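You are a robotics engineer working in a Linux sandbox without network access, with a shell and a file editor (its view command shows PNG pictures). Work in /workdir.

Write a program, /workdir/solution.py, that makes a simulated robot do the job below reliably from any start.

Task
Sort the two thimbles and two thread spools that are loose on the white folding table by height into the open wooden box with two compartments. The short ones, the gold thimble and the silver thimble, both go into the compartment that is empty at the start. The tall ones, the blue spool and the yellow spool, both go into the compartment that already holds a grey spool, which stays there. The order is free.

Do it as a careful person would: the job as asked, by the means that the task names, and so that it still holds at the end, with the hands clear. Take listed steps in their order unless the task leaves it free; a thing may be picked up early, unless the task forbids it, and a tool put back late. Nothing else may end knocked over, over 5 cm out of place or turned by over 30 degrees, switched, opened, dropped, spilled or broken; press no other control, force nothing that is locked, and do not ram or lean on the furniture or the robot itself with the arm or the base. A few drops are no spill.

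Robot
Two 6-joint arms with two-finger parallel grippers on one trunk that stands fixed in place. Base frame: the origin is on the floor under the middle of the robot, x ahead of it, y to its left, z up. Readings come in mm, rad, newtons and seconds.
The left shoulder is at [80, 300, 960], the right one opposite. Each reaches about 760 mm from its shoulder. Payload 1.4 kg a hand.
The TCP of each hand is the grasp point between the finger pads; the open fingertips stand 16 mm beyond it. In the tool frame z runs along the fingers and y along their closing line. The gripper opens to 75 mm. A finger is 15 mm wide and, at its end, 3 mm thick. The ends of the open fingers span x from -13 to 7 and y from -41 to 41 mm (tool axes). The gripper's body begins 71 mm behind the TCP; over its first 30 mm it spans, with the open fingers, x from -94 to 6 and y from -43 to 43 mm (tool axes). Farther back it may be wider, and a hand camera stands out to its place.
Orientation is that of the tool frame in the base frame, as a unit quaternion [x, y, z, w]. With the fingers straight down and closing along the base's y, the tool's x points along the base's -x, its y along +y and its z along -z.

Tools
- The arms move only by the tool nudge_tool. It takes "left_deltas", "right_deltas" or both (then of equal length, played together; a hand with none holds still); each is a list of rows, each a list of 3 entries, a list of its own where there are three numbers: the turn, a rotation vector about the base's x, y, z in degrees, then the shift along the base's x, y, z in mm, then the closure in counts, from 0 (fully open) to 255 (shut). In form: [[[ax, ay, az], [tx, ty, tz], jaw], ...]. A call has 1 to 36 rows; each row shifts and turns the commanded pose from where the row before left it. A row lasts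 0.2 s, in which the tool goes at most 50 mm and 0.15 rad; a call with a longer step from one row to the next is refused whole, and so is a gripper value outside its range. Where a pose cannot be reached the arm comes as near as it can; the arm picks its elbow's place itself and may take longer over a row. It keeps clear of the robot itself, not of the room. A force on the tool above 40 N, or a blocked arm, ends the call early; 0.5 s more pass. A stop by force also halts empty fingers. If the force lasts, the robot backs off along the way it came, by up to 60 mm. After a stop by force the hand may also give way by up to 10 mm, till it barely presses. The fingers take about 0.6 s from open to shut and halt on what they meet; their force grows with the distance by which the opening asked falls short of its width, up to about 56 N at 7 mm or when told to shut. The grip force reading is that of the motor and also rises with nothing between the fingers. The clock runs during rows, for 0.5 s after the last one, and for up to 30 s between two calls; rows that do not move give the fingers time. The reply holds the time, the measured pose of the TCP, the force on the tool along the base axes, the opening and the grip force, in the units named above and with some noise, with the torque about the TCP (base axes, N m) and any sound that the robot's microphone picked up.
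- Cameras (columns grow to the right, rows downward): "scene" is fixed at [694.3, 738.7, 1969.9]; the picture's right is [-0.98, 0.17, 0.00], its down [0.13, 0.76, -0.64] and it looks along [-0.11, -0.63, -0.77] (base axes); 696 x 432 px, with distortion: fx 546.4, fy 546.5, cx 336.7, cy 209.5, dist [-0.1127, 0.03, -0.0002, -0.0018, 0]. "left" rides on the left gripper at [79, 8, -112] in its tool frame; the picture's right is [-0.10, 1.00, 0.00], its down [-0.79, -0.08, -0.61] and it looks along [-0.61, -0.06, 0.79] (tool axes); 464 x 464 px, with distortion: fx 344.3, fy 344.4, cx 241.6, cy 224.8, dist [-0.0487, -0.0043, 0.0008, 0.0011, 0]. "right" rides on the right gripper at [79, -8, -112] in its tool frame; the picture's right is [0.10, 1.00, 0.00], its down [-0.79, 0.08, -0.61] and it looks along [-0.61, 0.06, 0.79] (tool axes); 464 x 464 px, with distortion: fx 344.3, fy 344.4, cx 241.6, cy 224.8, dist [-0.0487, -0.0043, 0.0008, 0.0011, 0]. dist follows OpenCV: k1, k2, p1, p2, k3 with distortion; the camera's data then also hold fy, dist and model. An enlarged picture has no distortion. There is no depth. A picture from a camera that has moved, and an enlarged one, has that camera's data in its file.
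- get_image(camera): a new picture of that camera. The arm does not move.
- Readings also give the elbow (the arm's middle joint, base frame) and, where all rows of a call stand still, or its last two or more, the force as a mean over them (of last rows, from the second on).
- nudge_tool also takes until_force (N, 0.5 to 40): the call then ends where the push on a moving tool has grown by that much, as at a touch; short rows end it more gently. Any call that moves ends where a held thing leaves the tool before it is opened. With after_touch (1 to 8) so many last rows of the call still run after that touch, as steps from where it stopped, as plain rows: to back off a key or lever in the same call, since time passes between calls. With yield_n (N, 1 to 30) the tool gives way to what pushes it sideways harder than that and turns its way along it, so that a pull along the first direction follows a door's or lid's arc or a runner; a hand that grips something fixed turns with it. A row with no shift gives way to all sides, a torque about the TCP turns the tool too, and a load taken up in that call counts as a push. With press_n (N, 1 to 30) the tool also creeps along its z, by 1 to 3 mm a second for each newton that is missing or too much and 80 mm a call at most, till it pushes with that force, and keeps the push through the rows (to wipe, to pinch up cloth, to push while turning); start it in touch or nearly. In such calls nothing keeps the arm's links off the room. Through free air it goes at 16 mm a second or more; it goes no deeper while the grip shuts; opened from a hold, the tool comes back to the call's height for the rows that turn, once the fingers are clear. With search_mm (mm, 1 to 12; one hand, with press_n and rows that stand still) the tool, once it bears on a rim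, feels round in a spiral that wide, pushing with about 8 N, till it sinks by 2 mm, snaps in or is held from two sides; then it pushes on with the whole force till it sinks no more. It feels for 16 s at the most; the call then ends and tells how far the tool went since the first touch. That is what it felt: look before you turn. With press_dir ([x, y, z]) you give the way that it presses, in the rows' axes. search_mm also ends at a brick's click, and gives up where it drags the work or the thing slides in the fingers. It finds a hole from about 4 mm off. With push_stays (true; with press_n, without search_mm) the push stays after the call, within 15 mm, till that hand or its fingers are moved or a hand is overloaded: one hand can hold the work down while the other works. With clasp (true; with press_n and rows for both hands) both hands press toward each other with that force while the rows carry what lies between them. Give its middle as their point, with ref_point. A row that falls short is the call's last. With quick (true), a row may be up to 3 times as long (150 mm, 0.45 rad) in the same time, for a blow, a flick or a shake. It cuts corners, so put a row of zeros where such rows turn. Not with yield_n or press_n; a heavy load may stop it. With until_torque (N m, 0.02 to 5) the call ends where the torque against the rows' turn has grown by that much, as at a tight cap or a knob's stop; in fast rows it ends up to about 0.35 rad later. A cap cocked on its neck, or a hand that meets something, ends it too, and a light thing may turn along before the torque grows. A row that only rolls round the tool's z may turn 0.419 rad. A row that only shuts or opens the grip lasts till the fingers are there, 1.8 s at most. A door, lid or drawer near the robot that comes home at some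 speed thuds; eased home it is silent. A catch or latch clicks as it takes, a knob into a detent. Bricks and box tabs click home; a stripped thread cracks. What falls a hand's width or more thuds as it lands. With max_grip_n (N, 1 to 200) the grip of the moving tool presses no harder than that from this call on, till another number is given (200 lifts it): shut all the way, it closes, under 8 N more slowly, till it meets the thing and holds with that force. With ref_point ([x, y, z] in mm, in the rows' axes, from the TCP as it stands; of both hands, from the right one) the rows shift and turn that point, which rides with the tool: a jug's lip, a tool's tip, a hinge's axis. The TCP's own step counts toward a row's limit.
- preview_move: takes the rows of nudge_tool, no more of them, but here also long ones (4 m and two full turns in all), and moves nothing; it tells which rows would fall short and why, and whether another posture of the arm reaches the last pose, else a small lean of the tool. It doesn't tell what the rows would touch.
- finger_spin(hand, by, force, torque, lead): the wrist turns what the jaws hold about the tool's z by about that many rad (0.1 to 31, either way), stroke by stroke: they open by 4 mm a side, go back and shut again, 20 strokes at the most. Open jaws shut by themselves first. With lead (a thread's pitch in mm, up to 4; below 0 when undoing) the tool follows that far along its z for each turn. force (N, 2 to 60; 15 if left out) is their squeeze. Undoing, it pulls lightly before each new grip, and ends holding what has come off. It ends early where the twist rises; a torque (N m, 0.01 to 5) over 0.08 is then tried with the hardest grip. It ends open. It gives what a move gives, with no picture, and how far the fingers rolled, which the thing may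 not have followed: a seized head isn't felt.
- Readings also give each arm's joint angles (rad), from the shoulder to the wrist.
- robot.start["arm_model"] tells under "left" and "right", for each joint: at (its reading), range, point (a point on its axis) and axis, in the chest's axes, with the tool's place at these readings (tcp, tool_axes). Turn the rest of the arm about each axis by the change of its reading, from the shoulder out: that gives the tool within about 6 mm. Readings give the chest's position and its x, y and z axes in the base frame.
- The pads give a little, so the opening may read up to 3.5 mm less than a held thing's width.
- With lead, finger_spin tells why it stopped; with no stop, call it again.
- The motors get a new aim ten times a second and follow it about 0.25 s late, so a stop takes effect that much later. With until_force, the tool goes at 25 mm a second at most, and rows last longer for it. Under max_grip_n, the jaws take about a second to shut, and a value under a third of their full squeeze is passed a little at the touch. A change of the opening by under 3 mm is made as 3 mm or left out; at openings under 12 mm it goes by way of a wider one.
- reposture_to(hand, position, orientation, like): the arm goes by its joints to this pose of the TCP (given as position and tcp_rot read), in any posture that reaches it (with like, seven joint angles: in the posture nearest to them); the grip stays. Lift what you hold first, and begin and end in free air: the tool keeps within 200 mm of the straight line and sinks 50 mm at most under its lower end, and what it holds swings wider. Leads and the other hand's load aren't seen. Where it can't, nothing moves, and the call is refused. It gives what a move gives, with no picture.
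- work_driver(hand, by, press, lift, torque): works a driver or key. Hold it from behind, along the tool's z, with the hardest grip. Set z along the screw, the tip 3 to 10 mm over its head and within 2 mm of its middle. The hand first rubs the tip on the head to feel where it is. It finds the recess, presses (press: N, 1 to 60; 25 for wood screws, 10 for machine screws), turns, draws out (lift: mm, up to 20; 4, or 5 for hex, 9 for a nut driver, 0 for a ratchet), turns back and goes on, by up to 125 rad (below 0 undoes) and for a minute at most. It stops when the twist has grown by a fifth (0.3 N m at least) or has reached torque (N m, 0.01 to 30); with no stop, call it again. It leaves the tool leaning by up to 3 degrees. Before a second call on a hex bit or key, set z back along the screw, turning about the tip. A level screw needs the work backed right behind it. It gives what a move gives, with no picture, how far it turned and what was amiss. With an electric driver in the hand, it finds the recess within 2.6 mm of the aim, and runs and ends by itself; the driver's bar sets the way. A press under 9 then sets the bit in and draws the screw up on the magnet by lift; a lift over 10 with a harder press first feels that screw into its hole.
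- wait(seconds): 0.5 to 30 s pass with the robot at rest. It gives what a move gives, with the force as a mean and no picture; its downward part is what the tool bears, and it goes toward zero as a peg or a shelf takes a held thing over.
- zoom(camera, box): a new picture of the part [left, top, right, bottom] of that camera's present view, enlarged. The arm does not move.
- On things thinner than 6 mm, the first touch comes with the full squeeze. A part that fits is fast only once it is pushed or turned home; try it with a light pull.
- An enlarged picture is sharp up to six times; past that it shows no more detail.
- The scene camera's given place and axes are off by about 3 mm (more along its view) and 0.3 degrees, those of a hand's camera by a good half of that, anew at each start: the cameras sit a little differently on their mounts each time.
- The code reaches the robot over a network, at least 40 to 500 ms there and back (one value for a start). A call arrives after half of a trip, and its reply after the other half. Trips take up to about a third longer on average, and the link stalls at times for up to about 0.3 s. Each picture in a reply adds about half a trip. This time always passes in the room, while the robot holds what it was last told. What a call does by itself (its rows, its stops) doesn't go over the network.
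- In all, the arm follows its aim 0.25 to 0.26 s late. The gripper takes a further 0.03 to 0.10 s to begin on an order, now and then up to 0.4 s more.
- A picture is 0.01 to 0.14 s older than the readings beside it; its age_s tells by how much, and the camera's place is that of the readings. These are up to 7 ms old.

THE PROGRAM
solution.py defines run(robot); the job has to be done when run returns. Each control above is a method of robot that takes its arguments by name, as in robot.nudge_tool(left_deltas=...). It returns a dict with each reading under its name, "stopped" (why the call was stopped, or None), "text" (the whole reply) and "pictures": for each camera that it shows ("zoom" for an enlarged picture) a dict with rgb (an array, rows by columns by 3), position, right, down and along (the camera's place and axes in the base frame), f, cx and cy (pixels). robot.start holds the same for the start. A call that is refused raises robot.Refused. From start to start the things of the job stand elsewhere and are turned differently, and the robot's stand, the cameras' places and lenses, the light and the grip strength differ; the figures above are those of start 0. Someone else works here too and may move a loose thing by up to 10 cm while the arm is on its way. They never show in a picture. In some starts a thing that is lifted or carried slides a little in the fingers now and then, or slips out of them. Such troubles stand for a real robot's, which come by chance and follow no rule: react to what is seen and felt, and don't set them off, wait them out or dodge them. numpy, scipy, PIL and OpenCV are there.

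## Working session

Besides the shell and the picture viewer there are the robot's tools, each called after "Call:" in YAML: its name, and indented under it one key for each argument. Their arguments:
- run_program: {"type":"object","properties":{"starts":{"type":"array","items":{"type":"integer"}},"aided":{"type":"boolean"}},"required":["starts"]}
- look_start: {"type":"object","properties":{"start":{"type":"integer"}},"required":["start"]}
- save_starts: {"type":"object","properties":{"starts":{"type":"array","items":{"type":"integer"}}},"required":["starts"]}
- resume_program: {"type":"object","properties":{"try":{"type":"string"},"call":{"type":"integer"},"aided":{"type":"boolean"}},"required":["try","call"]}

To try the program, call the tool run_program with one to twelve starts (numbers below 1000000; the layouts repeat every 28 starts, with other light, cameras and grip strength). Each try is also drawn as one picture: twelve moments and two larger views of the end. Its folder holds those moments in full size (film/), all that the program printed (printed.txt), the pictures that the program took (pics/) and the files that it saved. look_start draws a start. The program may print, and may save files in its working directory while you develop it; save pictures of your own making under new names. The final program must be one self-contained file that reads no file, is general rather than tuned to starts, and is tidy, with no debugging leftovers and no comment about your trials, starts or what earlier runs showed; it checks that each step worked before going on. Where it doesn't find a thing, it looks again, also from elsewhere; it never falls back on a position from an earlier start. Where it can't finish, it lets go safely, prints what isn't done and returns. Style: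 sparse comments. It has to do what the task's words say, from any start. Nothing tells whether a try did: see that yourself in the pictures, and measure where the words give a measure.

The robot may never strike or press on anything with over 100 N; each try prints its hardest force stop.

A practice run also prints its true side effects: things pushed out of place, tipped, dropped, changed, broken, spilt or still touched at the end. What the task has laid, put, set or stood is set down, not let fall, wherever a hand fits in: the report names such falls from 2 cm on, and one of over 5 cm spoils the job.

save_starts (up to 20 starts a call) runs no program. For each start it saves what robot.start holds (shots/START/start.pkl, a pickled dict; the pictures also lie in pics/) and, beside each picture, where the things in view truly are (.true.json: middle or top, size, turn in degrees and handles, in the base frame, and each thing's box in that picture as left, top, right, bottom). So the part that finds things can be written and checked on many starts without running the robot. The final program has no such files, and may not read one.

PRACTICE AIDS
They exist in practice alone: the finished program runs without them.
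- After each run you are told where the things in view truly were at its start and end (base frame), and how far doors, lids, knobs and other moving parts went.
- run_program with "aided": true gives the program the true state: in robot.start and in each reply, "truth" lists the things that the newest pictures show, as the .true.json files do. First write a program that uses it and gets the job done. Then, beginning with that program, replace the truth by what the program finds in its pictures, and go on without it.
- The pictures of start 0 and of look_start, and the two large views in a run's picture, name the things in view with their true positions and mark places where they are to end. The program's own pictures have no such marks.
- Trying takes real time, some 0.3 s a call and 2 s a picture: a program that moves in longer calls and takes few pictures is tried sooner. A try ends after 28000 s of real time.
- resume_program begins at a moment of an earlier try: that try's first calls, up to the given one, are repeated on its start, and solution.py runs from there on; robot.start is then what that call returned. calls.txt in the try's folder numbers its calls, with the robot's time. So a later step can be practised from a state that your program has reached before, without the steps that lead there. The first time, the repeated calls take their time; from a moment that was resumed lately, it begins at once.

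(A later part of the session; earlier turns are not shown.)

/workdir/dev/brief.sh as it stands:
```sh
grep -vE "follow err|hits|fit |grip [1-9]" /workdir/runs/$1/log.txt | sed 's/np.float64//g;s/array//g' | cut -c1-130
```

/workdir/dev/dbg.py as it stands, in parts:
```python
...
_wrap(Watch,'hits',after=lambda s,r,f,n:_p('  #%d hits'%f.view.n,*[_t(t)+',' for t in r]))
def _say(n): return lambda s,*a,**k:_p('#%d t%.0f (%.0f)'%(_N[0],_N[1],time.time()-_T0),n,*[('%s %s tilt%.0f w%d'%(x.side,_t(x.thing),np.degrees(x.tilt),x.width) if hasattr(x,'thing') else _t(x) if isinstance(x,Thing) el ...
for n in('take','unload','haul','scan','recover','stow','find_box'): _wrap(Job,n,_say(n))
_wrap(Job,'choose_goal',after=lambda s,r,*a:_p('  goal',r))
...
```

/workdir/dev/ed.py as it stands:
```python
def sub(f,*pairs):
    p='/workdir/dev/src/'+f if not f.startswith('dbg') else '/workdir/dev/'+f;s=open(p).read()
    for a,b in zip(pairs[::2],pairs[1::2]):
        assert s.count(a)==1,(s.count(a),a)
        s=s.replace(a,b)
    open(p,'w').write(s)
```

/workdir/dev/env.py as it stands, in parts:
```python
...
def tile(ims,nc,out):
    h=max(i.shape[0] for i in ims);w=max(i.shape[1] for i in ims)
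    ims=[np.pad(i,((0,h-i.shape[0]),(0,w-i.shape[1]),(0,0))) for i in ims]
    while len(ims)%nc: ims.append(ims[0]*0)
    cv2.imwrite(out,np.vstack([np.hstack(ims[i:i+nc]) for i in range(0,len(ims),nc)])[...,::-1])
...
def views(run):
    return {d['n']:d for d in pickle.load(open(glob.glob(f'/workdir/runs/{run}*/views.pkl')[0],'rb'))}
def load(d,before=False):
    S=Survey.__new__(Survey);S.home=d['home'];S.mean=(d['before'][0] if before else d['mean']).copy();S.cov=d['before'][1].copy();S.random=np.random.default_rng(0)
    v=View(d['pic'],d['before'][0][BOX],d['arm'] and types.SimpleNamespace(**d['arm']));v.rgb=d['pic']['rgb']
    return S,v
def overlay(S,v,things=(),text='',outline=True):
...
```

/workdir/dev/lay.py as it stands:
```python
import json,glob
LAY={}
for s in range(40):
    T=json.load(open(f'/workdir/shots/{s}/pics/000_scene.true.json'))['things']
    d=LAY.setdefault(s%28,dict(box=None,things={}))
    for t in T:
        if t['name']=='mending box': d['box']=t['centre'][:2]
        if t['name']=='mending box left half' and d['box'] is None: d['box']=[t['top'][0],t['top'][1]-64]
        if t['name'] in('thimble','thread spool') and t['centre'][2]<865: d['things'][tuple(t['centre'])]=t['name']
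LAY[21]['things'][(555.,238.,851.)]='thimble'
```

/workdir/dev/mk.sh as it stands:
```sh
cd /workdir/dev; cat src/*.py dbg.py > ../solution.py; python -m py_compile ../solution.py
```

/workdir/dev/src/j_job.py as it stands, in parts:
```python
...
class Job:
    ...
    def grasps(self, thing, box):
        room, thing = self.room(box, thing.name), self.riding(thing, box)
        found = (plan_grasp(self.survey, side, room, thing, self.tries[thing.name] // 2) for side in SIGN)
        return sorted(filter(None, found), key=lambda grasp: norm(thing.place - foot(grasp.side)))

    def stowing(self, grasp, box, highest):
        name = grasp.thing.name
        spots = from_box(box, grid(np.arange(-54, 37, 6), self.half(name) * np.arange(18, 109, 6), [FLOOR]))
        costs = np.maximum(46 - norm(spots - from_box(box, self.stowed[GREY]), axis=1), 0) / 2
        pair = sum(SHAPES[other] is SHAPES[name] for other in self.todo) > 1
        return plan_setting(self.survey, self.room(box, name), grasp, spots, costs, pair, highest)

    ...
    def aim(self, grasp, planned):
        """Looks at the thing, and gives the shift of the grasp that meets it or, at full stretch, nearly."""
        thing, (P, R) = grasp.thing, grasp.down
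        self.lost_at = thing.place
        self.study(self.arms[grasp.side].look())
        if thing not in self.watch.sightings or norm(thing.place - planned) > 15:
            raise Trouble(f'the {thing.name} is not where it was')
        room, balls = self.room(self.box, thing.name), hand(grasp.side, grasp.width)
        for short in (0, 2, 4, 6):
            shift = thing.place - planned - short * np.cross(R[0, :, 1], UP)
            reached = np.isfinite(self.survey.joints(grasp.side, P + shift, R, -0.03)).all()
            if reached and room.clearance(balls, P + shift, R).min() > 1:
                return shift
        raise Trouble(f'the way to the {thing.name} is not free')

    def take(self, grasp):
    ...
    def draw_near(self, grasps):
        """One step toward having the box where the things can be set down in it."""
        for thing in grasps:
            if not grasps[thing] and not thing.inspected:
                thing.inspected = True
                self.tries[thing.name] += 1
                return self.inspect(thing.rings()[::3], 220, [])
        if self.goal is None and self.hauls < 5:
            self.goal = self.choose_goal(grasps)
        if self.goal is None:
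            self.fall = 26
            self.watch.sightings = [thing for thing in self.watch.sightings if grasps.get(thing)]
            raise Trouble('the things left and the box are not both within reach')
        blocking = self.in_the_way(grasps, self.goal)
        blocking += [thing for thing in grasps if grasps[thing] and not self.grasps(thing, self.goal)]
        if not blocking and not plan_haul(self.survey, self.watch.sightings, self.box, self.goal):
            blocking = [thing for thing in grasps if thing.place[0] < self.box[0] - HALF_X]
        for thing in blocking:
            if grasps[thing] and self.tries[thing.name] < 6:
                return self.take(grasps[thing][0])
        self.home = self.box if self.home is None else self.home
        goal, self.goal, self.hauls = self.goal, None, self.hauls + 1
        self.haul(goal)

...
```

```bash
cd /workdir/dev; python - <<'E'
from ed import sub
sub('j_job.py','''                return self.take(grasps[thing][0])
''','''                return self.take(min(grasps[thing], key=lambda it: not self.stowing(it, self.goal, self.fall)))
''')
E
export OMP_NUM_THREADS=1 OPENBLAS_NUM_THREADS=1; (timeout 570 python sim.py 'range(0,28,2)' 1 1. 1. > a.txt 2>&1 &  timeout 570 python sim.py 'range(1,28,2)' 1 1. 1. > b.txt 2>&1; wait); sort -n a.txt b.txt | sed -E 's/ f[0-9]+ l[0-9]+//g;s/is not where it was/gone/g' | cut -c1-330
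```

```text
0 OK cpu17 t300 L:gold moved gold->[547. 171.] [the gold thimble gone] R:blue slip blue->[ 508. -192.] [the blue spool slipped out] haul[650  -1] L:silv in L:gold in R:yell in haul[630  -1] R:blue in haul[750 -31]
1 OK cpu13 t261 L:blue moved blue->[ 617. -117.] [the blue spool gone] haul[620  48] L:silv in L:gold in R:blue slip blue->[624. -16.] [the blue spool slipped out] R:yell in haul[700  48]
2 OK cpu14 t283 R:blue park[ 665 -205] haul[630 -27] L:silv in L:gold in R:yell moved yell->[ 637. -266.] [the yellow spool gone] R:yell in R:blue in haul[700   3]
3 OK cpu21 t385 L:silv slip silv->[556.  93.] L:silv park[577 200] R:blue moved blue->[664. -57.] [the blue spool gone] R:blue park[ 651 -220] R:yell park[ 681 -160] haul[647  20] L:silv in L:gold in R:blue in R:yell in haul[767  50]
4 OK cpu19 t338 L:silv moved silv->[646.  27.] [the silver thimble gone] R:blue park[ 575 -160] L:silv slip silv->[746. 235.] [the silver thimble slipped out] haul[644  20] L:gold in R:blue in R:yell in L:silv in haul[744  50]
5 OK cpu29 t250 R:yell moved yell->[ 590. -151.] [the yellow spool gone] haul[640  11] L:silv in L:gold in R:blue slip blue->[642. -67.] [the blue spool slipped out] R:yell in haul[700  91]
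6 OK cpu12 t264 R:blue park[ 560 -295] haul[647   0] L:silv in L:gold in R:blue in R:yell moved yell->[ 654. -231.] [the yellow spool gone] R:yell in haul[707  50]
7 OK cpu5 t178 L:silv in L:gold in L:blue moved blue->[606. -81.] [the blue spool gone] L:yell in L:blue in
8 OK cpu5 t172 L:silv slip silv->[640. 157.] [the silver thimble slipped out] L:gold moved gold->[495. 326.] [the gold thimble gone] L:gold in L:blue in L:yell in
9 OK cpu13 t226 L:silv moved silv->[552.  91.] [the silver thimble gone] L:silv in L:gold slip gold->[637. 122.] [the gold thimble slipped out] haul[602  50] R:blue in R:yell in haul[662  50]
10 OK cpu22 t314 R:blue slip blue->[ 595. -291.] [the blue spool slipped out] haul[650   8] L:silv in L:gold moved gold->[622. 292.] [the gold thimble gone] L:gold in R:yell in haul[610 -32] R:blue in haul[700   8]
11 OK cpu5 t168 L:silv in L:gold moved gold->[530. 284.] [the gold thimble gone] L:gold in L:blue in L:yell in
12 OK cpu12 t245 haul[640  13] L:silv moved silv->[522. 246.] [the silver thimble gone] L:silv in L:gold slip gold->[625.  84.] [the gold thimble slipped out] R:blue in R:yell in haul[700  13]
13 OK cpu15 t324 L:silv moved silv->[655. 250.] [the silver thimble gone] L:blue park[650 380] haul[627  50] L:silv in L:gold slip gold->[589. 279.] L:gold in L:blue in R:yell in haul[777 100]
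14 OK cpu8 t228 R:blue slip blue->[ 715. -114.] [the blue spool slipped out] R:yell moved yell->[ 733. -247.] [the yellow spool gone] R:yell in haul[650  -2] L:silv in L:gold in haul[700 -32]
15 OK cpu29 t277 R:blue park[ 695 -235] haul[640  15] L:silv slip silv->[634.  64.] [the silver thimble slipped out] L:gold moved gold->[536. 238.] [the gold thimble gone] L:gold in R:yell in R:blue in haul[700 105]
16 OK cpu4 t181 L:silv moved silv->[540. 151.] [the silver thimble gone] L:silv in L:gold in L:blue slip blue->[666. -36.] [the blue spool slipped out] R:yell in
17 OK cpu23 t356 L:silv park[560 425] L:blue moved blue->[641.  85.] [the blue spool gone] L:blue park[620 395] R:yell park[ 665 -115] haul[600  90] L:silv slip silv->[615. 139.] [the silver thimble slipped out] L:gold in L:blue in R:yell in haul[750 150]
18 OK cpu12 t269 R:blue moved blue->[ 553. -163.] [the blue spool gone] haul[649  10] L:silv slip silv->[642.  58.] [the silver thimble slipped out] L:gold in R:blue in R:yell in haul[779   0]
19 OK cpu4 t175 L:silv in L:gold in R:blue slip blue->[641. -77.] [the blue spool slipped out] R:yell in
20 OK cpu6 t233 L:silv in L:gold moved gold->[581. 332.] [the gold thimble gone] L:gold in L:blue slip blue->[716.  53.] [the blue spool slipped out] haul[670 138] L:yell in haul[700 138]
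21 OK cpu9 t241 haul[670 140] L:silv in L:gold moved gold->[682. 428.] [the gold thimble gone] L:gold in L:blue in L:yell in haul[760 100]
22 OK cpu13 t287 L:gold slip gold->[535. 263.] [the gold thimble slipped out] haul[670 140] L:silv in L:gold moved gold->[585. 320.] [the gold thimble gone] L:gold in L:blue in L:yell in haul[780  50]
23 OK cpu11 t236 haul[650  15] L:silv in L:gold moved gold->[623. 282.] [the gold thimble gone] L:gold slip gold->[630.  85.] [the gold thimble slipped out] R:blue in R:yell in haul[700  45]
24 OK cpu13 t243 R:blue moved blue->[ 641. -157.] [the blue spool gone] haul[640   0] L:silv in L:gold in R:yell slip yell->[622. -76.] [the yellow spool slipped out] R:blue in haul[690   0]
25 OK cpu14 t301 L:gold slip gold->[719. 313.] L:gold moved gold->[743. 376.] [the gold thimble gone] L:gold park[678 410] haul[692 230] L:silv in L:blue in L:yell in L:gold in haul[802 150]
26 OK cpu5 t174 L:silv in L:gold moved gold->[620. 350.] [the gold thimble gone] L:gold in L:blue in R:yell in
27 OK cpu5 t167 L:silv slip silv->[660. 168.] [the silver thimble slipped out] L:gold in L:blue moved blue->[519. -11.] [the blue spool gone] L:blue in L:yell in
```

```bash
cd /workdir/dev; python - <<'E'
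from ed import sub
sub('dbg.py',"('take','unload','haul','scan','recover','stow','find_box')","('take','unload','haul','scan','stow','find_box','inspect','put_back')",
"x if isinstance(x,(str,np.ndarray)) else ''","x if isinstance(x,str) or isinstance(x,np.ndarray) and x.ndim==1 else ''")
E
sh mk.sh
```

```text
(no output)
```

Call:
run_program:
  starts: [41,53,45,49]

```text
start 41: the program ran to its end; ended at 519 s after 240 calls; force stops 0; side effects: none; picture: runs/014_start41/film.png
truly, at the start (base frame, mm): thimble middle [761.0, 289.0, 851.0], turned 5.0 degrees; mending box left half top [777.0, 164.0, 846.0], turned 90.0 degrees; thread spool middle [625.0, 39.0, 862.0], turned 13.0 degrees; mending box right half top [777.0, 36.0, 846.0], turned 90.0 degrees; thimble middle [650.0, 185.0, 851.0], turned -107.0 degrees; thread spool middle [685.0, -116.0, 862.0], turned 50.0 degrees; bandanna middle [635.0, 492.0, 841.0], its own corners [[743.0, 397.0, 841.0], [732.0, 594.0, 841.0], [534.0, 583.0, 841.0], [545.0, 386.0, 841.0]], 100% lying open; pillow slip middle [717.0, -320.0, 841.0], its own corners [[901.0, -459.0, 841.0], [903.0, -196.0, 841.0], [541.0, -187.0, 841.0], [538.0, -450.0, 843.0]], 100% lying open; folding table odd sock drawer middle [685.0, -450.0, 734.0], slid to 0.0 (shut 0.0, open 320.0); folding table clothespin drawer middle [685.0, 550.0, 734.0], slid to 0.0 (shut 0.0, open 320.0); folding table mending drawer middle [685.0, 50.0, 734.0], slid to 0.0 (shut 0.0, open 320.0); mending box middle [777.0, 100.0, 882.0], turned -90.0 degrees
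truly, at the end (base frame, mm): thimble middle [779.0, 145.0, 857.0], turned -5.0 degrees; mending box left half top [772.0, 153.0, 846.0], turned 88.0 degrees; thread spool middle [809.0, -14.0, 868.0], turned 15.0 degrees; mending box right half top [766.0, 26.0, 846.0], turned 88.0 degrees; thimble middle [801.0, 172.0, 857.0], turned -84.0 degrees; thread spool middle [760.0, 13.0, 868.0], turned 35.0 degrees; bandanna middle [635.0, 492.0, 841.0], its own corners [[744.0, 397.0, 841.0], [732.0, 594.0, 841.0], [534.0, 583.0, 841.0], [545.0, 386.0, 841.0]], 100% lying open
truly, parts that move: folding table odd sock drawer slides from 0 (shut) to 320 (open) mm: 0 at the start, 0 to 0 on the way, 0 at the end; folding table clothespin drawer slides from 0 (shut) to 320 (open) mm: 0 at the start, 0 to 0 on the way, 0 at the end; folding table mending drawer slides from 0 (shut) to 320 (open) mm: 0 at the start, 0 to 0 on the way, 0 at the end; mending box left lid turns from 0 (shut) to 94 (open) degrees: 94 at the start, 93.9 to 94 on the way, 94 at the end; mending box right lid turns from 0 (shut) to 94 (open) degrees: 94 at the start, 93.9 to 94 on the way, 94 at the end; spray bottle trigger turns from 0 (shut) to 20 (open) degrees: -0 at the start, -0 to -0 on the way, -0 at the end

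start 53: the program ran to its end; ended at 345 s after 146 calls; force stops 0; side effects: none; picture: runs/014_start53/film.png
truly, at the start (base frame, mm): thimble middle [767.0, 387.0, 851.0], turned -153.0 degrees; thread spool middle [604.0, 65.0, 862.0], turned -42.0 degrees; thimble middle [556.0, 238.0, 851.0], turned -148.0 degrees; thread spool middle [709.0, -37.0, 862.0], turned -98.0 degrees; pillow slip middle [717.0, -270.0, 841.0], its own corners [[901.0, -409.0, 841.0], [903.0, -146.0, 841.0], [541.0, -137.0, 841.0], [538.0, -400.0, 843.0]], 100% lying open; folding table odd sock drawer middle [685.0, -400.0, 734.0], slid to 0.0 (shut 0.0, open 320.0); bandanna middle [635.0, 542.0, 841.0], its own corners [[743.0, 447.0, 841.0], [732.0, 644.0, 841.0], [534.0, 633.0, 841.0], [545.0, 436.0, 841.0]], 100% lying open; folding table mending drawer middle [685.0, 100.0, 734.0], slid to 0.0 (shut 0.0, open 320.0); mending box middle [802.0, 150.0, 882.0], turned -90.0 degrees; folding table clothespin drawer middle [685.0, 600.0, 734.0], slid to 0.0 (shut 0.0, open 320.0); hand towel middle [757.0, -560.0, 843.0], its own corners [[971.0, -708.0, 843.0], [974.0, -428.0, 844.0], [551.0, -419.0, 843.0], [549.0, -699.0, 844.0]], 100% lying open
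truly, at the end (base frame, mm): thimble middle [814.0, 207.0, 857.0], turned -146.0 degrees; thread spool middle [832.0, 59.0, 868.0], turned -89.0 degrees; thread spool middle [793.0, 79.0, 868.0], turned -76.0 degrees
truly, parts that move: folding table odd sock drawer slides from 0 (shut) to 320 (open) mm: 0 at the start, 0 to 0 on the way, 0 at the end; folding table mending drawer slides from 0 (shut) to 320 (open) mm: 0 at the start, 0 to 0 on the way, 0 at the end; folding table clothespin drawer slides from 0 (shut) to 320 (open) mm: 0 at the start, 0 to 0 on the way, 0 at the end; mending box left lid turns from 0 (shut) to 94 (open) degrees: 94 at the start, 94 to 94 on the way, 94 at the end; mending box right lid turns from 0 (shut) to 94 (open) degrees: 94 at the start, 94 to 94 on the way, 94 at the end; spray bottle trigger turns from 0 (shut) to 20 (open) degrees: -0 at the start, -0 to -0 on the way, -0 at the end

start 45: the program ran to its end; ended at 1058 s after 344 calls; force stops 0; side effects: none; picture: runs/014_start45/film.png
truly, at the start (base frame, mm): thimble middle [730.0, 336.0, 851.0], turned -37.0 degrees; thread spool middle [570.0, 83.0, 862.0], turned -50.0 degrees; thimble middle [591.0, 218.0, 851.0], turned -15.0 degrees; thread spool middle [715.0, -57.0, 862.0], turned -179.0 degrees; bandanna middle [685.0, 492.0, 841.0], its own corners [[793.0, 397.0, 841.0], [782.0, 594.0, 841.0], [584.0, 583.0, 841.0], [595.0, 386.0, 841.0]], 100% lying open; pillow slip middle [767.0, -320.0, 841.0], its own corners [[951.0, -459.0, 841.0], [953.0, -196.0, 841.0], [591.0, -187.0, 841.0], [588.0, -450.0, 843.0]], 100% lying open; mending box middle [750.0, 150.0, 882.0], turned -90.0 degrees; folding table odd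 sock drawer middle [735.0, -450.0, 734.0], slid to 0.0 (shut 0.0, open 320.0); thread spool middle [783.0, 109.0, 868.0], turned -93.0 degrees; folding table clothespin drawer middle [735.0, 550.0, 734.0], slid to 0.0 (shut 0.0, open 320.0)
truly, at the end (base frame, mm): thread spool middle [781.0, 35.0, 861.0], turned -120.0 degrees; thimble middle [770.0, 162.0, 857.0], turned -34.0 degrees; thread spool middle [737.0, 64.0, 868.0], turned 165.0 degrees
truly, parts that move: folding table odd sock drawer slides from 0 (shut) to 320 (open) mm: 0 at the start, 0 to 0 on the way, 0 at the end; folding table clothespin drawer slides from 0 (shut) to 320 (open) mm: 0 at the start, 0 to 0 on the way, 0 at the end; mending box left lid turns from 0 (shut) to 94 (open) degrees: 94 at the start, 92.7 to 94 on the way, 92.8 at the end; mending box right lid turns from 0 (shut) to 94 (open) degrees: 94 at the start, 92.7 to 94 on the way, 92.8 at the end; folding table mending drawer slides from 0 (shut) to 320 (open) mm: 0 at the start, 0 to 0 on the way, 0 at the end; spray bottle trigger turns from 0 (shut) to 20 (open) degrees: -0 at the start, -0 to -0 on the way, -0 at the end
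Trouble: the silver thimble is not where it was
Trouble: the silver thimble is not where it was
Trouble: the silver thimble is not where it was
Trouble: the things left and the box are not both within reach
Trouble: the things left and the box are not both within reach
Trouble: the things left and the box are not both within reach
Trouble: the things left and the box are not both within reach
Trouble: the things left and the box are not both within reach
Trouble: the silver thimble is not where it was
Trouble: the things left and the box are not both within reach
Trouble: the things left and the box are not both within reach
Trouble: the things left and the box are not both within reach
Trouble: the things left and the box are not both within reach
Not done: the silver thimble is not in its compartment.

start 49: the program ran to its end; ended at 367 s after 136 calls; force stops 0; side effects: none; picture: runs/014_start49/film.png
truly, at the start (base frame, mm): thimble middle [709.0, 370.0, 851.0], turned -132.0 degrees; thread spool middle [506.0, 30.0, 862.0], turned -93.0 degrees; thimble middle [555.0, 238.0, 851.0], turned 141.0 degrees; thread spool middle [657.0, -81.0, 862.0], turned 61.0 degrees; pillow slip middle [717.0, -320.0, 841.0], its own corners [[901.0, -459.0, 841.0], [903.0, -196.0, 841.0], [541.0, -187.0, 841.0], [538.0, -450.0, 843.0]], 100% lying open; folding table odd sock drawer middle [685.0, -450.0, 734.0], slid to 0.0 (shut 0.0, open 320.0); bandanna middle [635.0, 492.0, 841.0], its own corners [[743.0, 397.0, 841.0], [732.0, 594.0, 841.0], [534.0, 583.0, 841.0], [545.0, 386.0, 841.0]], 100% lying open; washcloth middle [636.0, 732.0, 843.0], its own corners [[747.0, 618.0, 843.0], [752.0, 836.0, 843.0], [533.0, 842.0, 843.0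], [527.0, 624.0, 844.0]], 100% lying open; folding table clothespin drawer middle [685.0, 550.0, 734.0], slid to 0.0 (shut 0.0, open 320.0)
truly, at the end (base frame, mm): thimble middle [759.0, 162.0, 857.0], turned -143.0 degrees; thread spool middle [781.0, 3.0, 868.0], turned -87.0 degrees; thimble middle [768.0, 133.0, 857.0], turned 134.0 degrees; thread spool middle [733.0, 30.0, 868.0], turned 73.0 degrees; bandanna middle [642.0, 481.0, 841.0], its own corners [[749.0, 385.0, 841.0], [740.0, 582.0, 841.0], [542.0, 574.0, 841.0], [550.0, 377.0, 841.0]], 100% lying open
truly, parts that move: folding table odd sock drawer slides from 0 (shut) to 320 (open) mm: 0 at the start, 0 to 0 on the way, 0 at the end; folding table clothespin drawer slides from 0 (shut) to 320 (open) mm: 0 at the start, 0 to 0 on the way, 0 at the end; mending box left lid turns from 0 (shut) to 94 (open) degrees: 94 at the start, 93.6 to 94 on the way, 93.7 at the end; mending box right lid turns from 0 (shut) to 94 (open) degrees: 94 at the start, 93.6 to 94 on the way, 93.7 at the end; folding table mending drawer slides from 0 (shut) to 320 (open) mm: 0 at the start, 0 to 0 on the way, 0 at the end; spray bottle trigger turns from 0 (shut) to 20 (open) degrees: -0 at the start, -0 to -0 on the way, -0 at the end
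Trouble: the silver thimble is not where it was
```

```bash
cd /workdir/dev; sh brief.sh 014_start45 | uniq; echo; sh brief.sh 014_start49
```

```text
#2 t5 (7) find_box
#13 t29 (45) scan
#18 t35 (61) stow grey[782 105] 0.61
  goal [648.4  18.1   0. ]
#18 t35 (74) take right blue[568  81] 0.61 tilt42 w56
  #25 grip 0 -> 30.1 at [563.6  78.7 880.4]
#26 t70 (120) unload
  setting None
  setting ('fall', (1.0), ([-189.5, -367.7,    0. ]), ([ 560., -220.,  840.]), 'tilt 40')
#32 t83 (146) take right yell[713 -59] 0.58 tilt56 w56
  #39 grip 0 -> 30.2 at [705.4 -61.  871.3]
#40 t103 (177) unload
  setting None
  setting ('fall', (1.0), ([ -69.5, -308.6,    0. ]), ([ 680., -160.,  840.]), 'tilt 56')
#46 t115 (202) haul [648.4  18.1   0. ]
  #52 grip 0 -> 7.9 at [738.3 152.1 910.6]
#63 t163 (301) take left silv[589 217] 0.80 tilt40 w44
  TROUBLE the silver thimble is not where it was
#69 t176 (319) take left silv[665 204] 0.83 tilt40 w44
  #76 grip 0 -> 16.9 at [659.1 205.7 859.3]
#77 t192 (345) unload
  setting ('fall', (11.0), ([12., 36.,  6.]), ([658.7,  59.8, 846. ]), 'tilt 44')
#90 t221 (395) inspect   
#92 t226 (403) inspect   
#95 t238 (420) take left silv[512 176]L140 0.50 tilt42 w46
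  TROUBLE the silver thimble is not where it was
#100 t257 (449) inspect   
#102 t260 (457) inspect   
#104 t268 (469) inspect   
#106 t274 (480) inspect   
#108 t280 (489) inspect   
#111 t290 (507) take left gold[730 336] 0.91 tilt52 w45
  #120 grip 0 -> 17.5 at [722.4 334.1 858.3]
#121 t321 (555) unload
  setting ('fall', (1.0), ([18., 78.,  6.]), ([663.6, 102.2, 846. ]), 'tilt 44')
#138 t354 (624) scan
#141 t354 (657) inspect   
#143 t379 (676) stow gold[646 101]L22 0.48
#143 t379 (681) inspect   
#146 t395 (708) inspect   
#148 t402 (721) take left silv[ 459 -269] 0.49 tilt56 w44
  TROUBLE the silver thimble is not where it was
#153 t427 (757) inspect   
#155 t430 (766) inspect   
#157 t436 (777) inspect   
#159 t443 (788) inspect   
#161 t451 (803) inspect   
  goal [628.5  23.6   0. ]
#163 t457 (816) haul [628.5  23.6   0. ]
  #170 grip 0 -> 7.9 at [621.1  23.2 908.1]
#179 t500 (908) find_box
#180 t500 (910) take right blue[ 561 -221] 0.00 tilt38 w56
  #187 grip 0 -> 29.7 at [ 559.  -221.6  882.9]
#188 t525 (953) unload
  setting ('fall', (11.0), ([ 12., -78.,   6.]), ([638. , -52.3, 846. ]), 'tilt 48')
#192 t534 (972) find_box
#208 t570 (1031) inspect   
#210 t575 (1040) inspect   
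#212 t580 (1048) inspect   
#214 t585 (1058) inspect   
#217 t597 (1077) stow blue[671 -69]L153 0.62
#217 t597 (1077) take right yell[ 679 -161] 0.00 tilt42 w56
  #225 grip 0 -> 30.1 at [ 671.6 -160.3  879.8]
#226 t626 (1119) unload
  setting ('fall', (1.0), ([ -6., -66.,   6.]), ([622.4, -40.5, 846. ]), 'tilt 40')
#237 t647 (1156) stow yell[621 -42] 0.00
#237 t647 (1156) inspect   
  goal None
  TROUBLE the things left and the box are not both within reach
#240 t660 (1176) inspect   
#242 t666 (1184) inspect   
  goal None
  TROUBLE the things left and the box are not both within reach
#245 t680 (1204) inspect   
#247 t686 (1214) inspect   
#250 t700 (1232) inspect   
  goal None
  TROUBLE the things left and the box are not both within reach
#254 t720 (1260) inspect   
#256 t725 (1270) inspect   
#259 t738 (1287) inspect   
#262 t750 (1305) inspect   
  goal None
  TROUBLE the things left and the box are not both within reach
#265 t765 (1328) inspect   
#267 t772 (1340) inspect   
#269 t779 (1352) inspect   
  goal None
  TROUBLE the things left and the box are not both within reach
#272 t793 (1375) inspect   
#274 t800 (1388) inspect   
#276 t807 (1400) take left silv[494 -93]L11 0.65 tilt50 w30
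  TROUBLE the silver thimble is not where it was
#281 t828 (1436) inspect   
#283 t832 (1447) inspect   
#285 t841 (1466) inspect   
  goal None
  TROUBLE the things left and the box are not both within reach
#289 t862 (1501) inspect   
#291 t866 (1510) inspect   
#293 t875 (1527) inspect   
#295 t880 (1537) inspect   
#298 t895 (1562) inspect   
  goal None
  TROUBLE the things left and the box are not both within reach
#302 t917 (1597) inspect   
#304 t922 (1607) inspect   
#307 t934 (1627) inspect   
#309 t938 (1637) inspect   
#311 t948 (1654) inspect   
  goal None
  TROUBLE the things left and the box are not both within reach
#314 t963 (1679) inspect   
#316 t968 (1691) inspect   
  goal None
  TROUBLE the things left and the box are not both within reach
#319 t984 (1718) inspect   
#321 t988 (1727) inspect   
#323 t998 (1743) inspect   
#325 t1004 (1753) inspect   
#327 t1008 (1760) haul [748.6 148.8   0. ]
  #333 grip 0 -> 7.9 at [616.7  25.6 910.1]

#2 t5 (7) find_box
#13 t35 (53) scan
#18 t42 (71) stow grey[789  53] 0.52
  goal [663.4 120.1  -0. ]
#18 t42 (76) haul [663.4 120.1  -0. ]
  #23 grip 0 -> 6.8 at [729.9 229.  912.5]
#32 t93 (178) take left silv[555 239] 0.58 tilt40 w44
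  #40 grip 0 -> 16.3 at [550.9 239.6 860.4]
#41 t115 (208) unload
  setting ('fall', (1.0), ([12., 48.,  6.]), ([680.1, 169.3, 846. ]), 'tilt 40')
#53 t143 (256) scan
#56 t143 (285) take left silv[ 451 -131]L178 0.63 tilt40 w45
  TROUBLE the silver thimble is not where it was
#59 t169 (304) stow silv[693 156]L295 0.64
#59 t169 (304) take left gold[708 372] 0.91 tilt42 w44
  #66 grip 0 -> 17.4 at [703.4 373.5 859.9]
#67 t194 (352) unload
  setting ('fall', (1.0), ([12., 66.,  6.]), ([679., 188., 846.]), 'tilt 40')
#79 t223 (400) scan
#82 t223 (407) inspect   
#84 t234 (417) stow gold[680 185] 0.48
#84 t234 (417) take left blue[505  30] 0.56 tilt40 w56
  #92 grip 0 -> 29.7 at [503.6  32.9 883.6]
#93 t257 (451) unload
  setting ('fall', (1.0), ([ 24., -90.,   6.]), ([696.8,  32.7, 846. ]), 'tilt 56')
#103 t277 (485) stow blue[703  36] 0.00
#103 t277 (486) take left yell[656 -80] 0.62 tilt60 w56
  #110 grip 0 -> 29.0 at [649.9 -75.9 877. ]
#111 t296 (514) unload
  setting ('fall', (1.0), ([ -6., -66.,   6.]), ([665.9,  55.6, 846. ]), 'tilt 48')
#122 t321 (556) stow yell[663  54] 0.00
#122 t321 (556) haul [753.4 100.1  -0. ]
  #128 grip 0 -> 6.8 at [645.6 248.  912.7]
```

View /workdir/runs/014_start45/film.png

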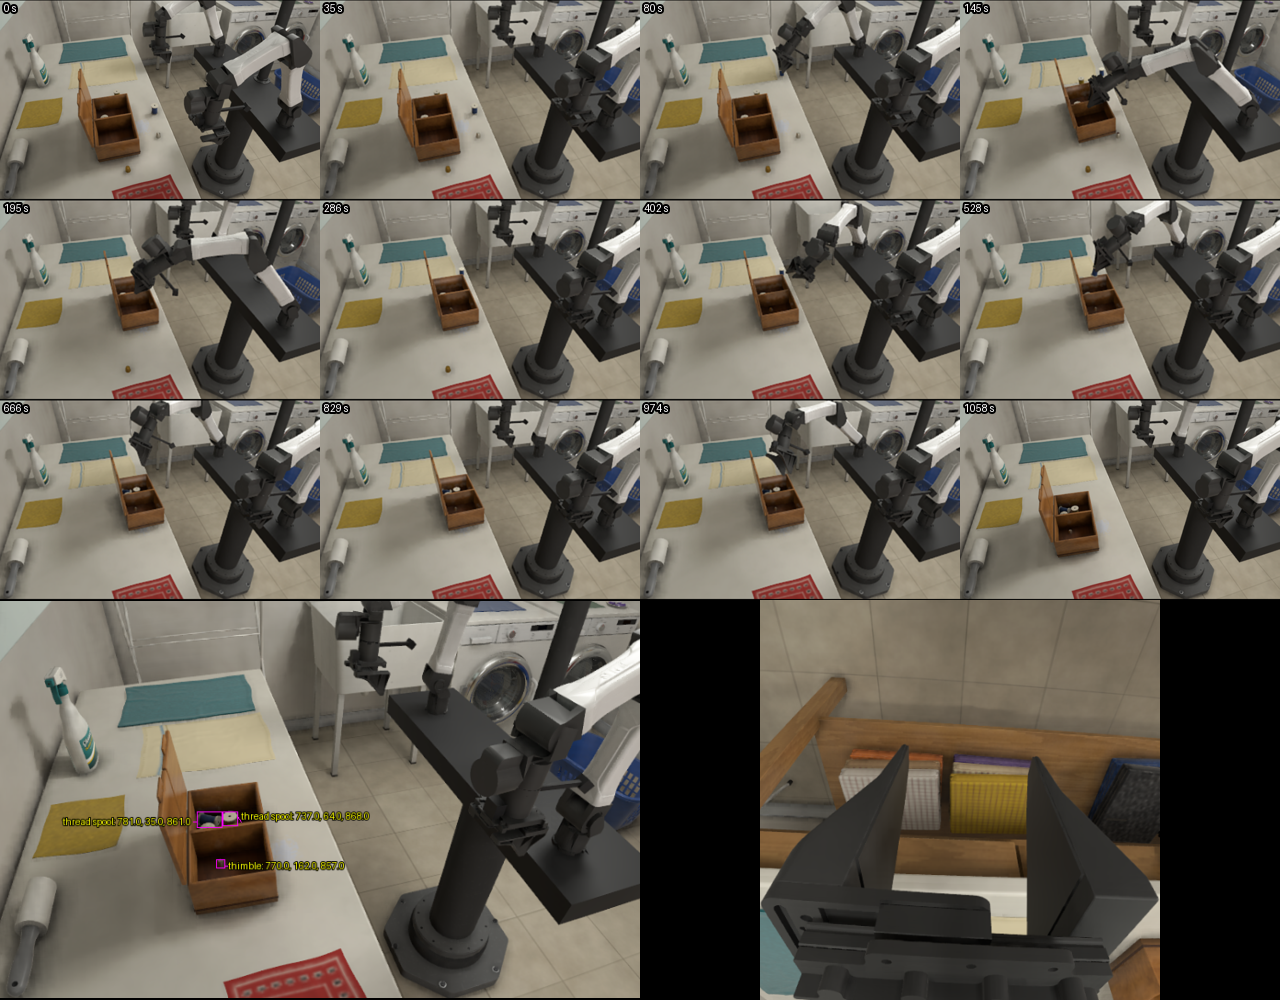

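```bash
cd /workdir/dev; L() { sed 's/np.float64//g;s/array//g' ../runs/$1/log.txt | cut -c1-140 | awk "/^$2 t/,/^$3 t/"; }; L 014_start45 '#77' '#95'; L 014_start45 '#188' '#210'; python - <<'E'
from env import *
V=views('014_start45');print(list(V))
E
```

```text
#77 t192 (345) unload
  setting ('fall', (11.0), ([12., 36.,  6.]), ([658.7,  59.8, 846. ]), 'tilt 44')
  #79 fit left True 37/46 z5 box [647.8  23.4   1.8]
  #79 hits
  #81 follow err [ 0.9 -0.2 -0.5]
  #83 follow err [-2.1 -0.2 -2.1]
  #84 follow err [-0.3  0.8 -0.5]
  #85 grip 26 -> 25.9 at [652.6  61.6 875.5]
  #87 grip 60 -> 59.9 at [636.2  68.3 972.1]
  #89 fit left True 27/38 z1 box [647.8  23.6   1.8]
  #89 hits
#90 t221 (395) inspect   
  #92 fit left True 38/73 z9 box [648.3  23.7   1.8]
  #92 hits
#92 t226 (403) inspect   
  #95 fit right True 62/89 z1 box [648.2  23.6   1.8]
  #95 hits gold[727 332] 0.58, silv[512 176]L140 0.50,
#95 t238 (420) take left silv[512 176]L140 0.50 tilt42 w46
#188 t525 (953) unload
  setting ('fall', (11.0), ([ 12., -78.,   6.]), ([638. , -52.3, 846. ]), 'tilt 48')
  #190 fit right False - box [624.8  25.5   0.9]
  #190 hits
  #191 fit None False 46/173 z1 box [624.8  25.5   0.9]
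#192 t534 (972) find_box
  #193 fit None True 101/212 z0 box [625.   25.6   0.9]
  #198 follow err [ 0.4  1.5 -0.1]
  #201 follow err [ 2.   0.1 -1.7]
  #202 follow err [-0.6 -0.8 -1.4]
  #203 grip 37 -> 37.6 at [630.3 -51.6 899.6]
  #205 grip 60 -> 59.8 at [ 611.9  -50.8 1001.9]
  #207 fit right True 53/73 z7 box [624.8  25.4   1.1]
  #207 hits silv[658 -59]L233 0.66,
#208 t570 (1031) inspect   
  #210 fit right True 50/69 z21 box [625.7  25.6   1.6]
  #210 hits
#210 t575 (1040) inspect   
[3, 6, 8, 11, 13, 15, 16, 17, 21, 23, 35, 37, 50, 63, 66, 68, 72, 74, 79, 89, 92, 95, 99, 102, 104, 106, 108, 111, 115, 118, 123, 124, 136, 138, 139, 140, 141, 143, 146, 148, 152, 155, 157, 159, 161, 163, 167, 179, 180, 183, 185, 190, 191, 193, 207, 210, 212, 214, 217, 221, 223, 228, 237, 239, 242, 244, 247, 250, 253, 256, 259, 262, 264, 267, 269, 271, 274, 276, 280, 283, 285, 288, 291, 293, 295, 298, 301, 304, 306, 309, 311, 313, 316, 318, 321, 323, 325, 327, 331, 344]
```

```bash
cd /workdir/dev; python - <<'E'
from env import *
V=views('014_start45');ims=[]
for n in (89,92,136,143,207,217,237):
    S,v=load(V[n]);ims.append(overlay(S,v,text=str(n),outline=False))
V=views('014_start49');print(list(V))
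for n in (53,):
    S,v=load(V[max(k for k in V if k<=n and V[k]['arm'])]);ims.append(overlay(S,v,text='49:%d'%n,outline=False))
tile(ims,4,'m0.png')
E
```

```text
[3, 6, 8, 11, 13, 15, 16, 17, 21, 32, 35, 38, 43, 51, 53, 54, 55, 56, 59, 62, 64, 69, 77, 79, 80, 81, 82, 84, 87, 90, 95, 103, 106, 108, 113, 114, 122, 125, 136]
```

View /workdir/dev/m0.png

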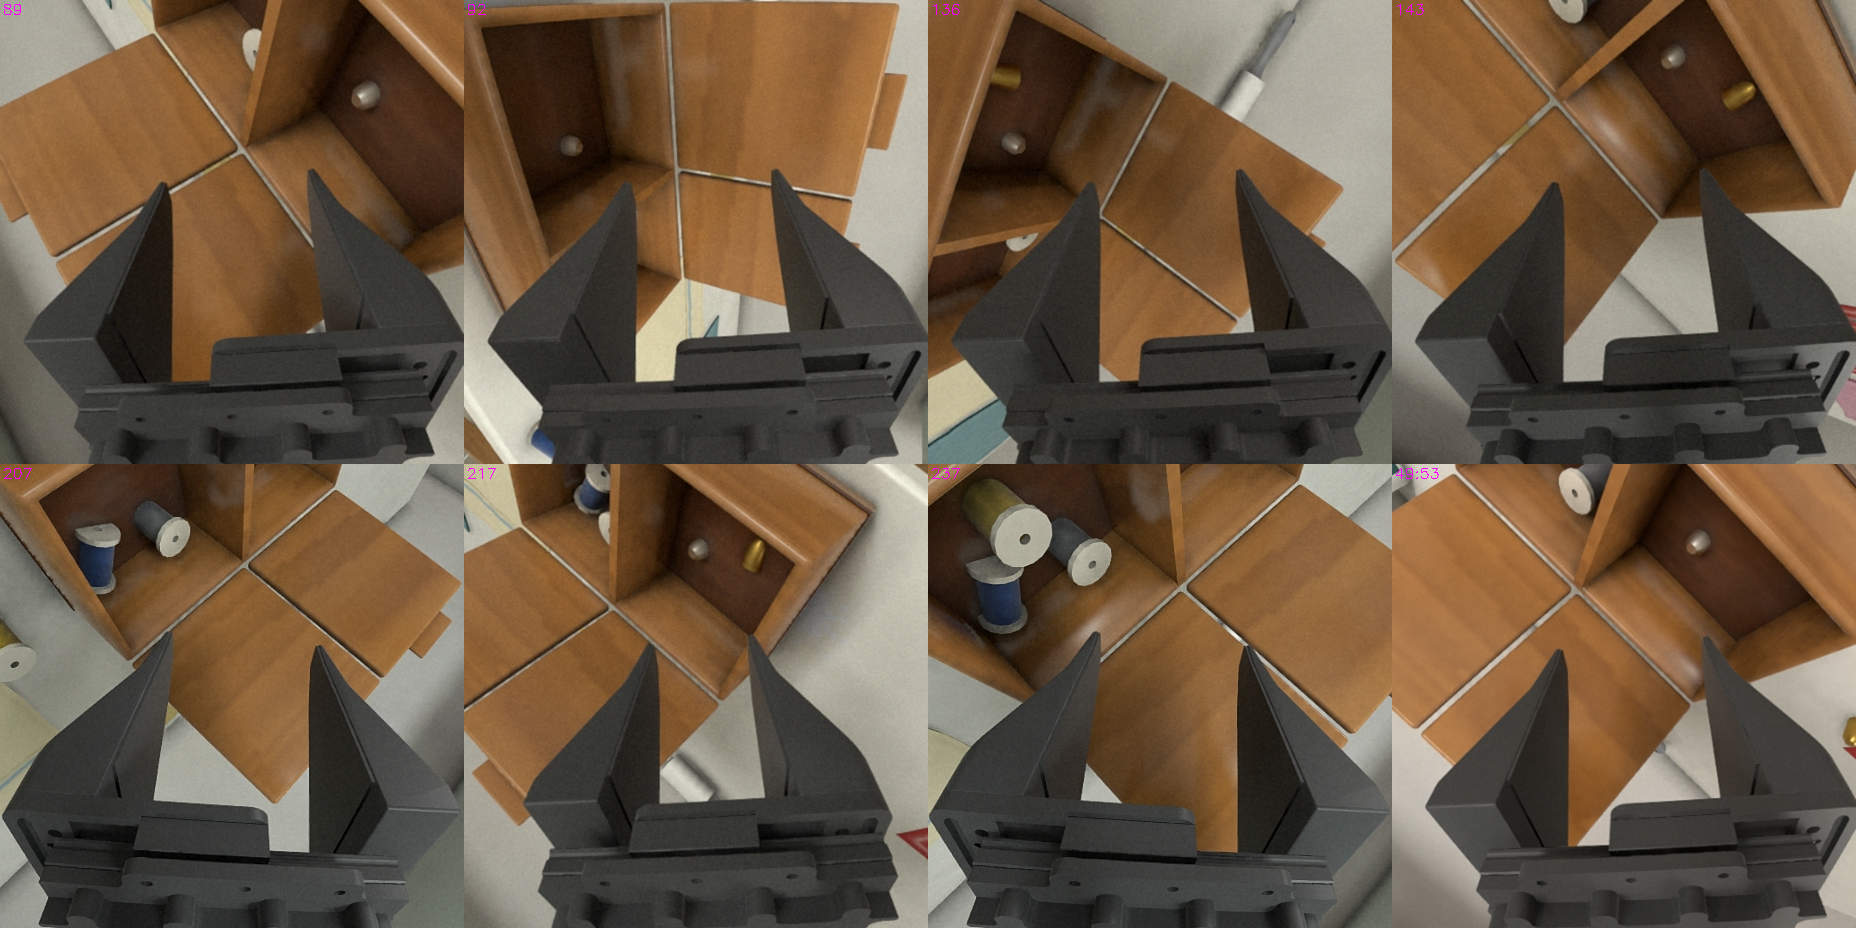

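```bash
cd /workdir/dev; L() { sed 's/np.float64//g;s/array//g' ../runs/$1/log.txt | cut -c1-140 | awk "/^$2 t/,/^$3 t/"; }; L 014_start45 '#111' '#138'; L 014_start45 '#180' '#188';python - <<'E'
from env import *
V=views('014_start45');ims=[]
for n in (79,123,190,228):
    S,v=load(V[n]);ims.append(cv2.resize(v.rgb[90:330,110:350],(400,400),interpolation=cv2.INTER_CUBIC))
V=views('014_start49')
for n in (43,69,95,113):
    S,v=load(V[n]);ims.append(cv2.resize(v.rgb[90:330,110:350],(400,400),interpolation=cv2.INTER_CUBIC))
tile(ims,4,'m0.png')
E
```

```text
#111 t290 (507) take left gold[730 336] 0.91 tilt52 w45
  #114 grip 45 -> 45.5 at [661.3 328.7 918.2]
  #115 fit left False - box [648.   23.7   1.7]
  #115 hits gold[731 336] 0.96,
  #117 follow err [-1.1 -1.3 -3.6]
  #118 fit left False - box [648.   23.7   1.7]
  #118 hits gold[731 334] 0.94,
  #119 follow err [-1.8 -0.5  0.4]
  #120 grip 0 -> 17.5 at [722.4 334.1 858.3]
#121 t321 (555) unload
  setting ('fall', (1.0), ([18., 78.,  6.]), ([663.6, 102.2, 846. ]), 'tilt 44')
  #123 fit left False - box [648.   23.7   1.7]
  #123 hits
  #124 fit None True 111/154 z0 box [648.   23.7   1.7]
  #126 follow err [ 0.8 -0.1  2.1]
  #130 follow err [-4.8  1.1 -6. ]
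  #131 follow err [-1.1 -0.7  7.8]
  #132 grip 26 -> 26.5 at [656.6  99.8 876. ]
  #134 grip 60 -> 60.5 at [636.1  97.8 960.2]
  #136 fit left True 40/43 z0 box [648.   23.6   1.7]
  #136 hits
  #138 fit None True 137/154 z0 box [648.   23.6   1.7]
  #138 hits blue[ 562 -219] 0.51, silv[668  43]L272 0.52,
#138 t354 (624) scan
#180 t500 (910) take right blue[ 561 -221] 0.00 tilt38 w56
  #182 grip 56 -> 56.2 at [ 494.6 -230.4  945.2]
  #183 fit right False - box [624.8  25.5   0.9]
  #183 hits yell[ 678 -161] 0.60, blue[ 561 -222] 0.56,
  #184 follow err [-0.8 -0.7 -1.2]
  #185 fit right False - box [624.8  25.5   0.9]
  #185 hits blue[ 562 -222] 0.65, yell[ 679 -162] 0.58,
  #186 follow err [ 0.1 -0.8  0.2]
  #187 grip 0 -> 29.7 at [ 559.  -221.6  882.9]
#188 t525 (953) unload
```

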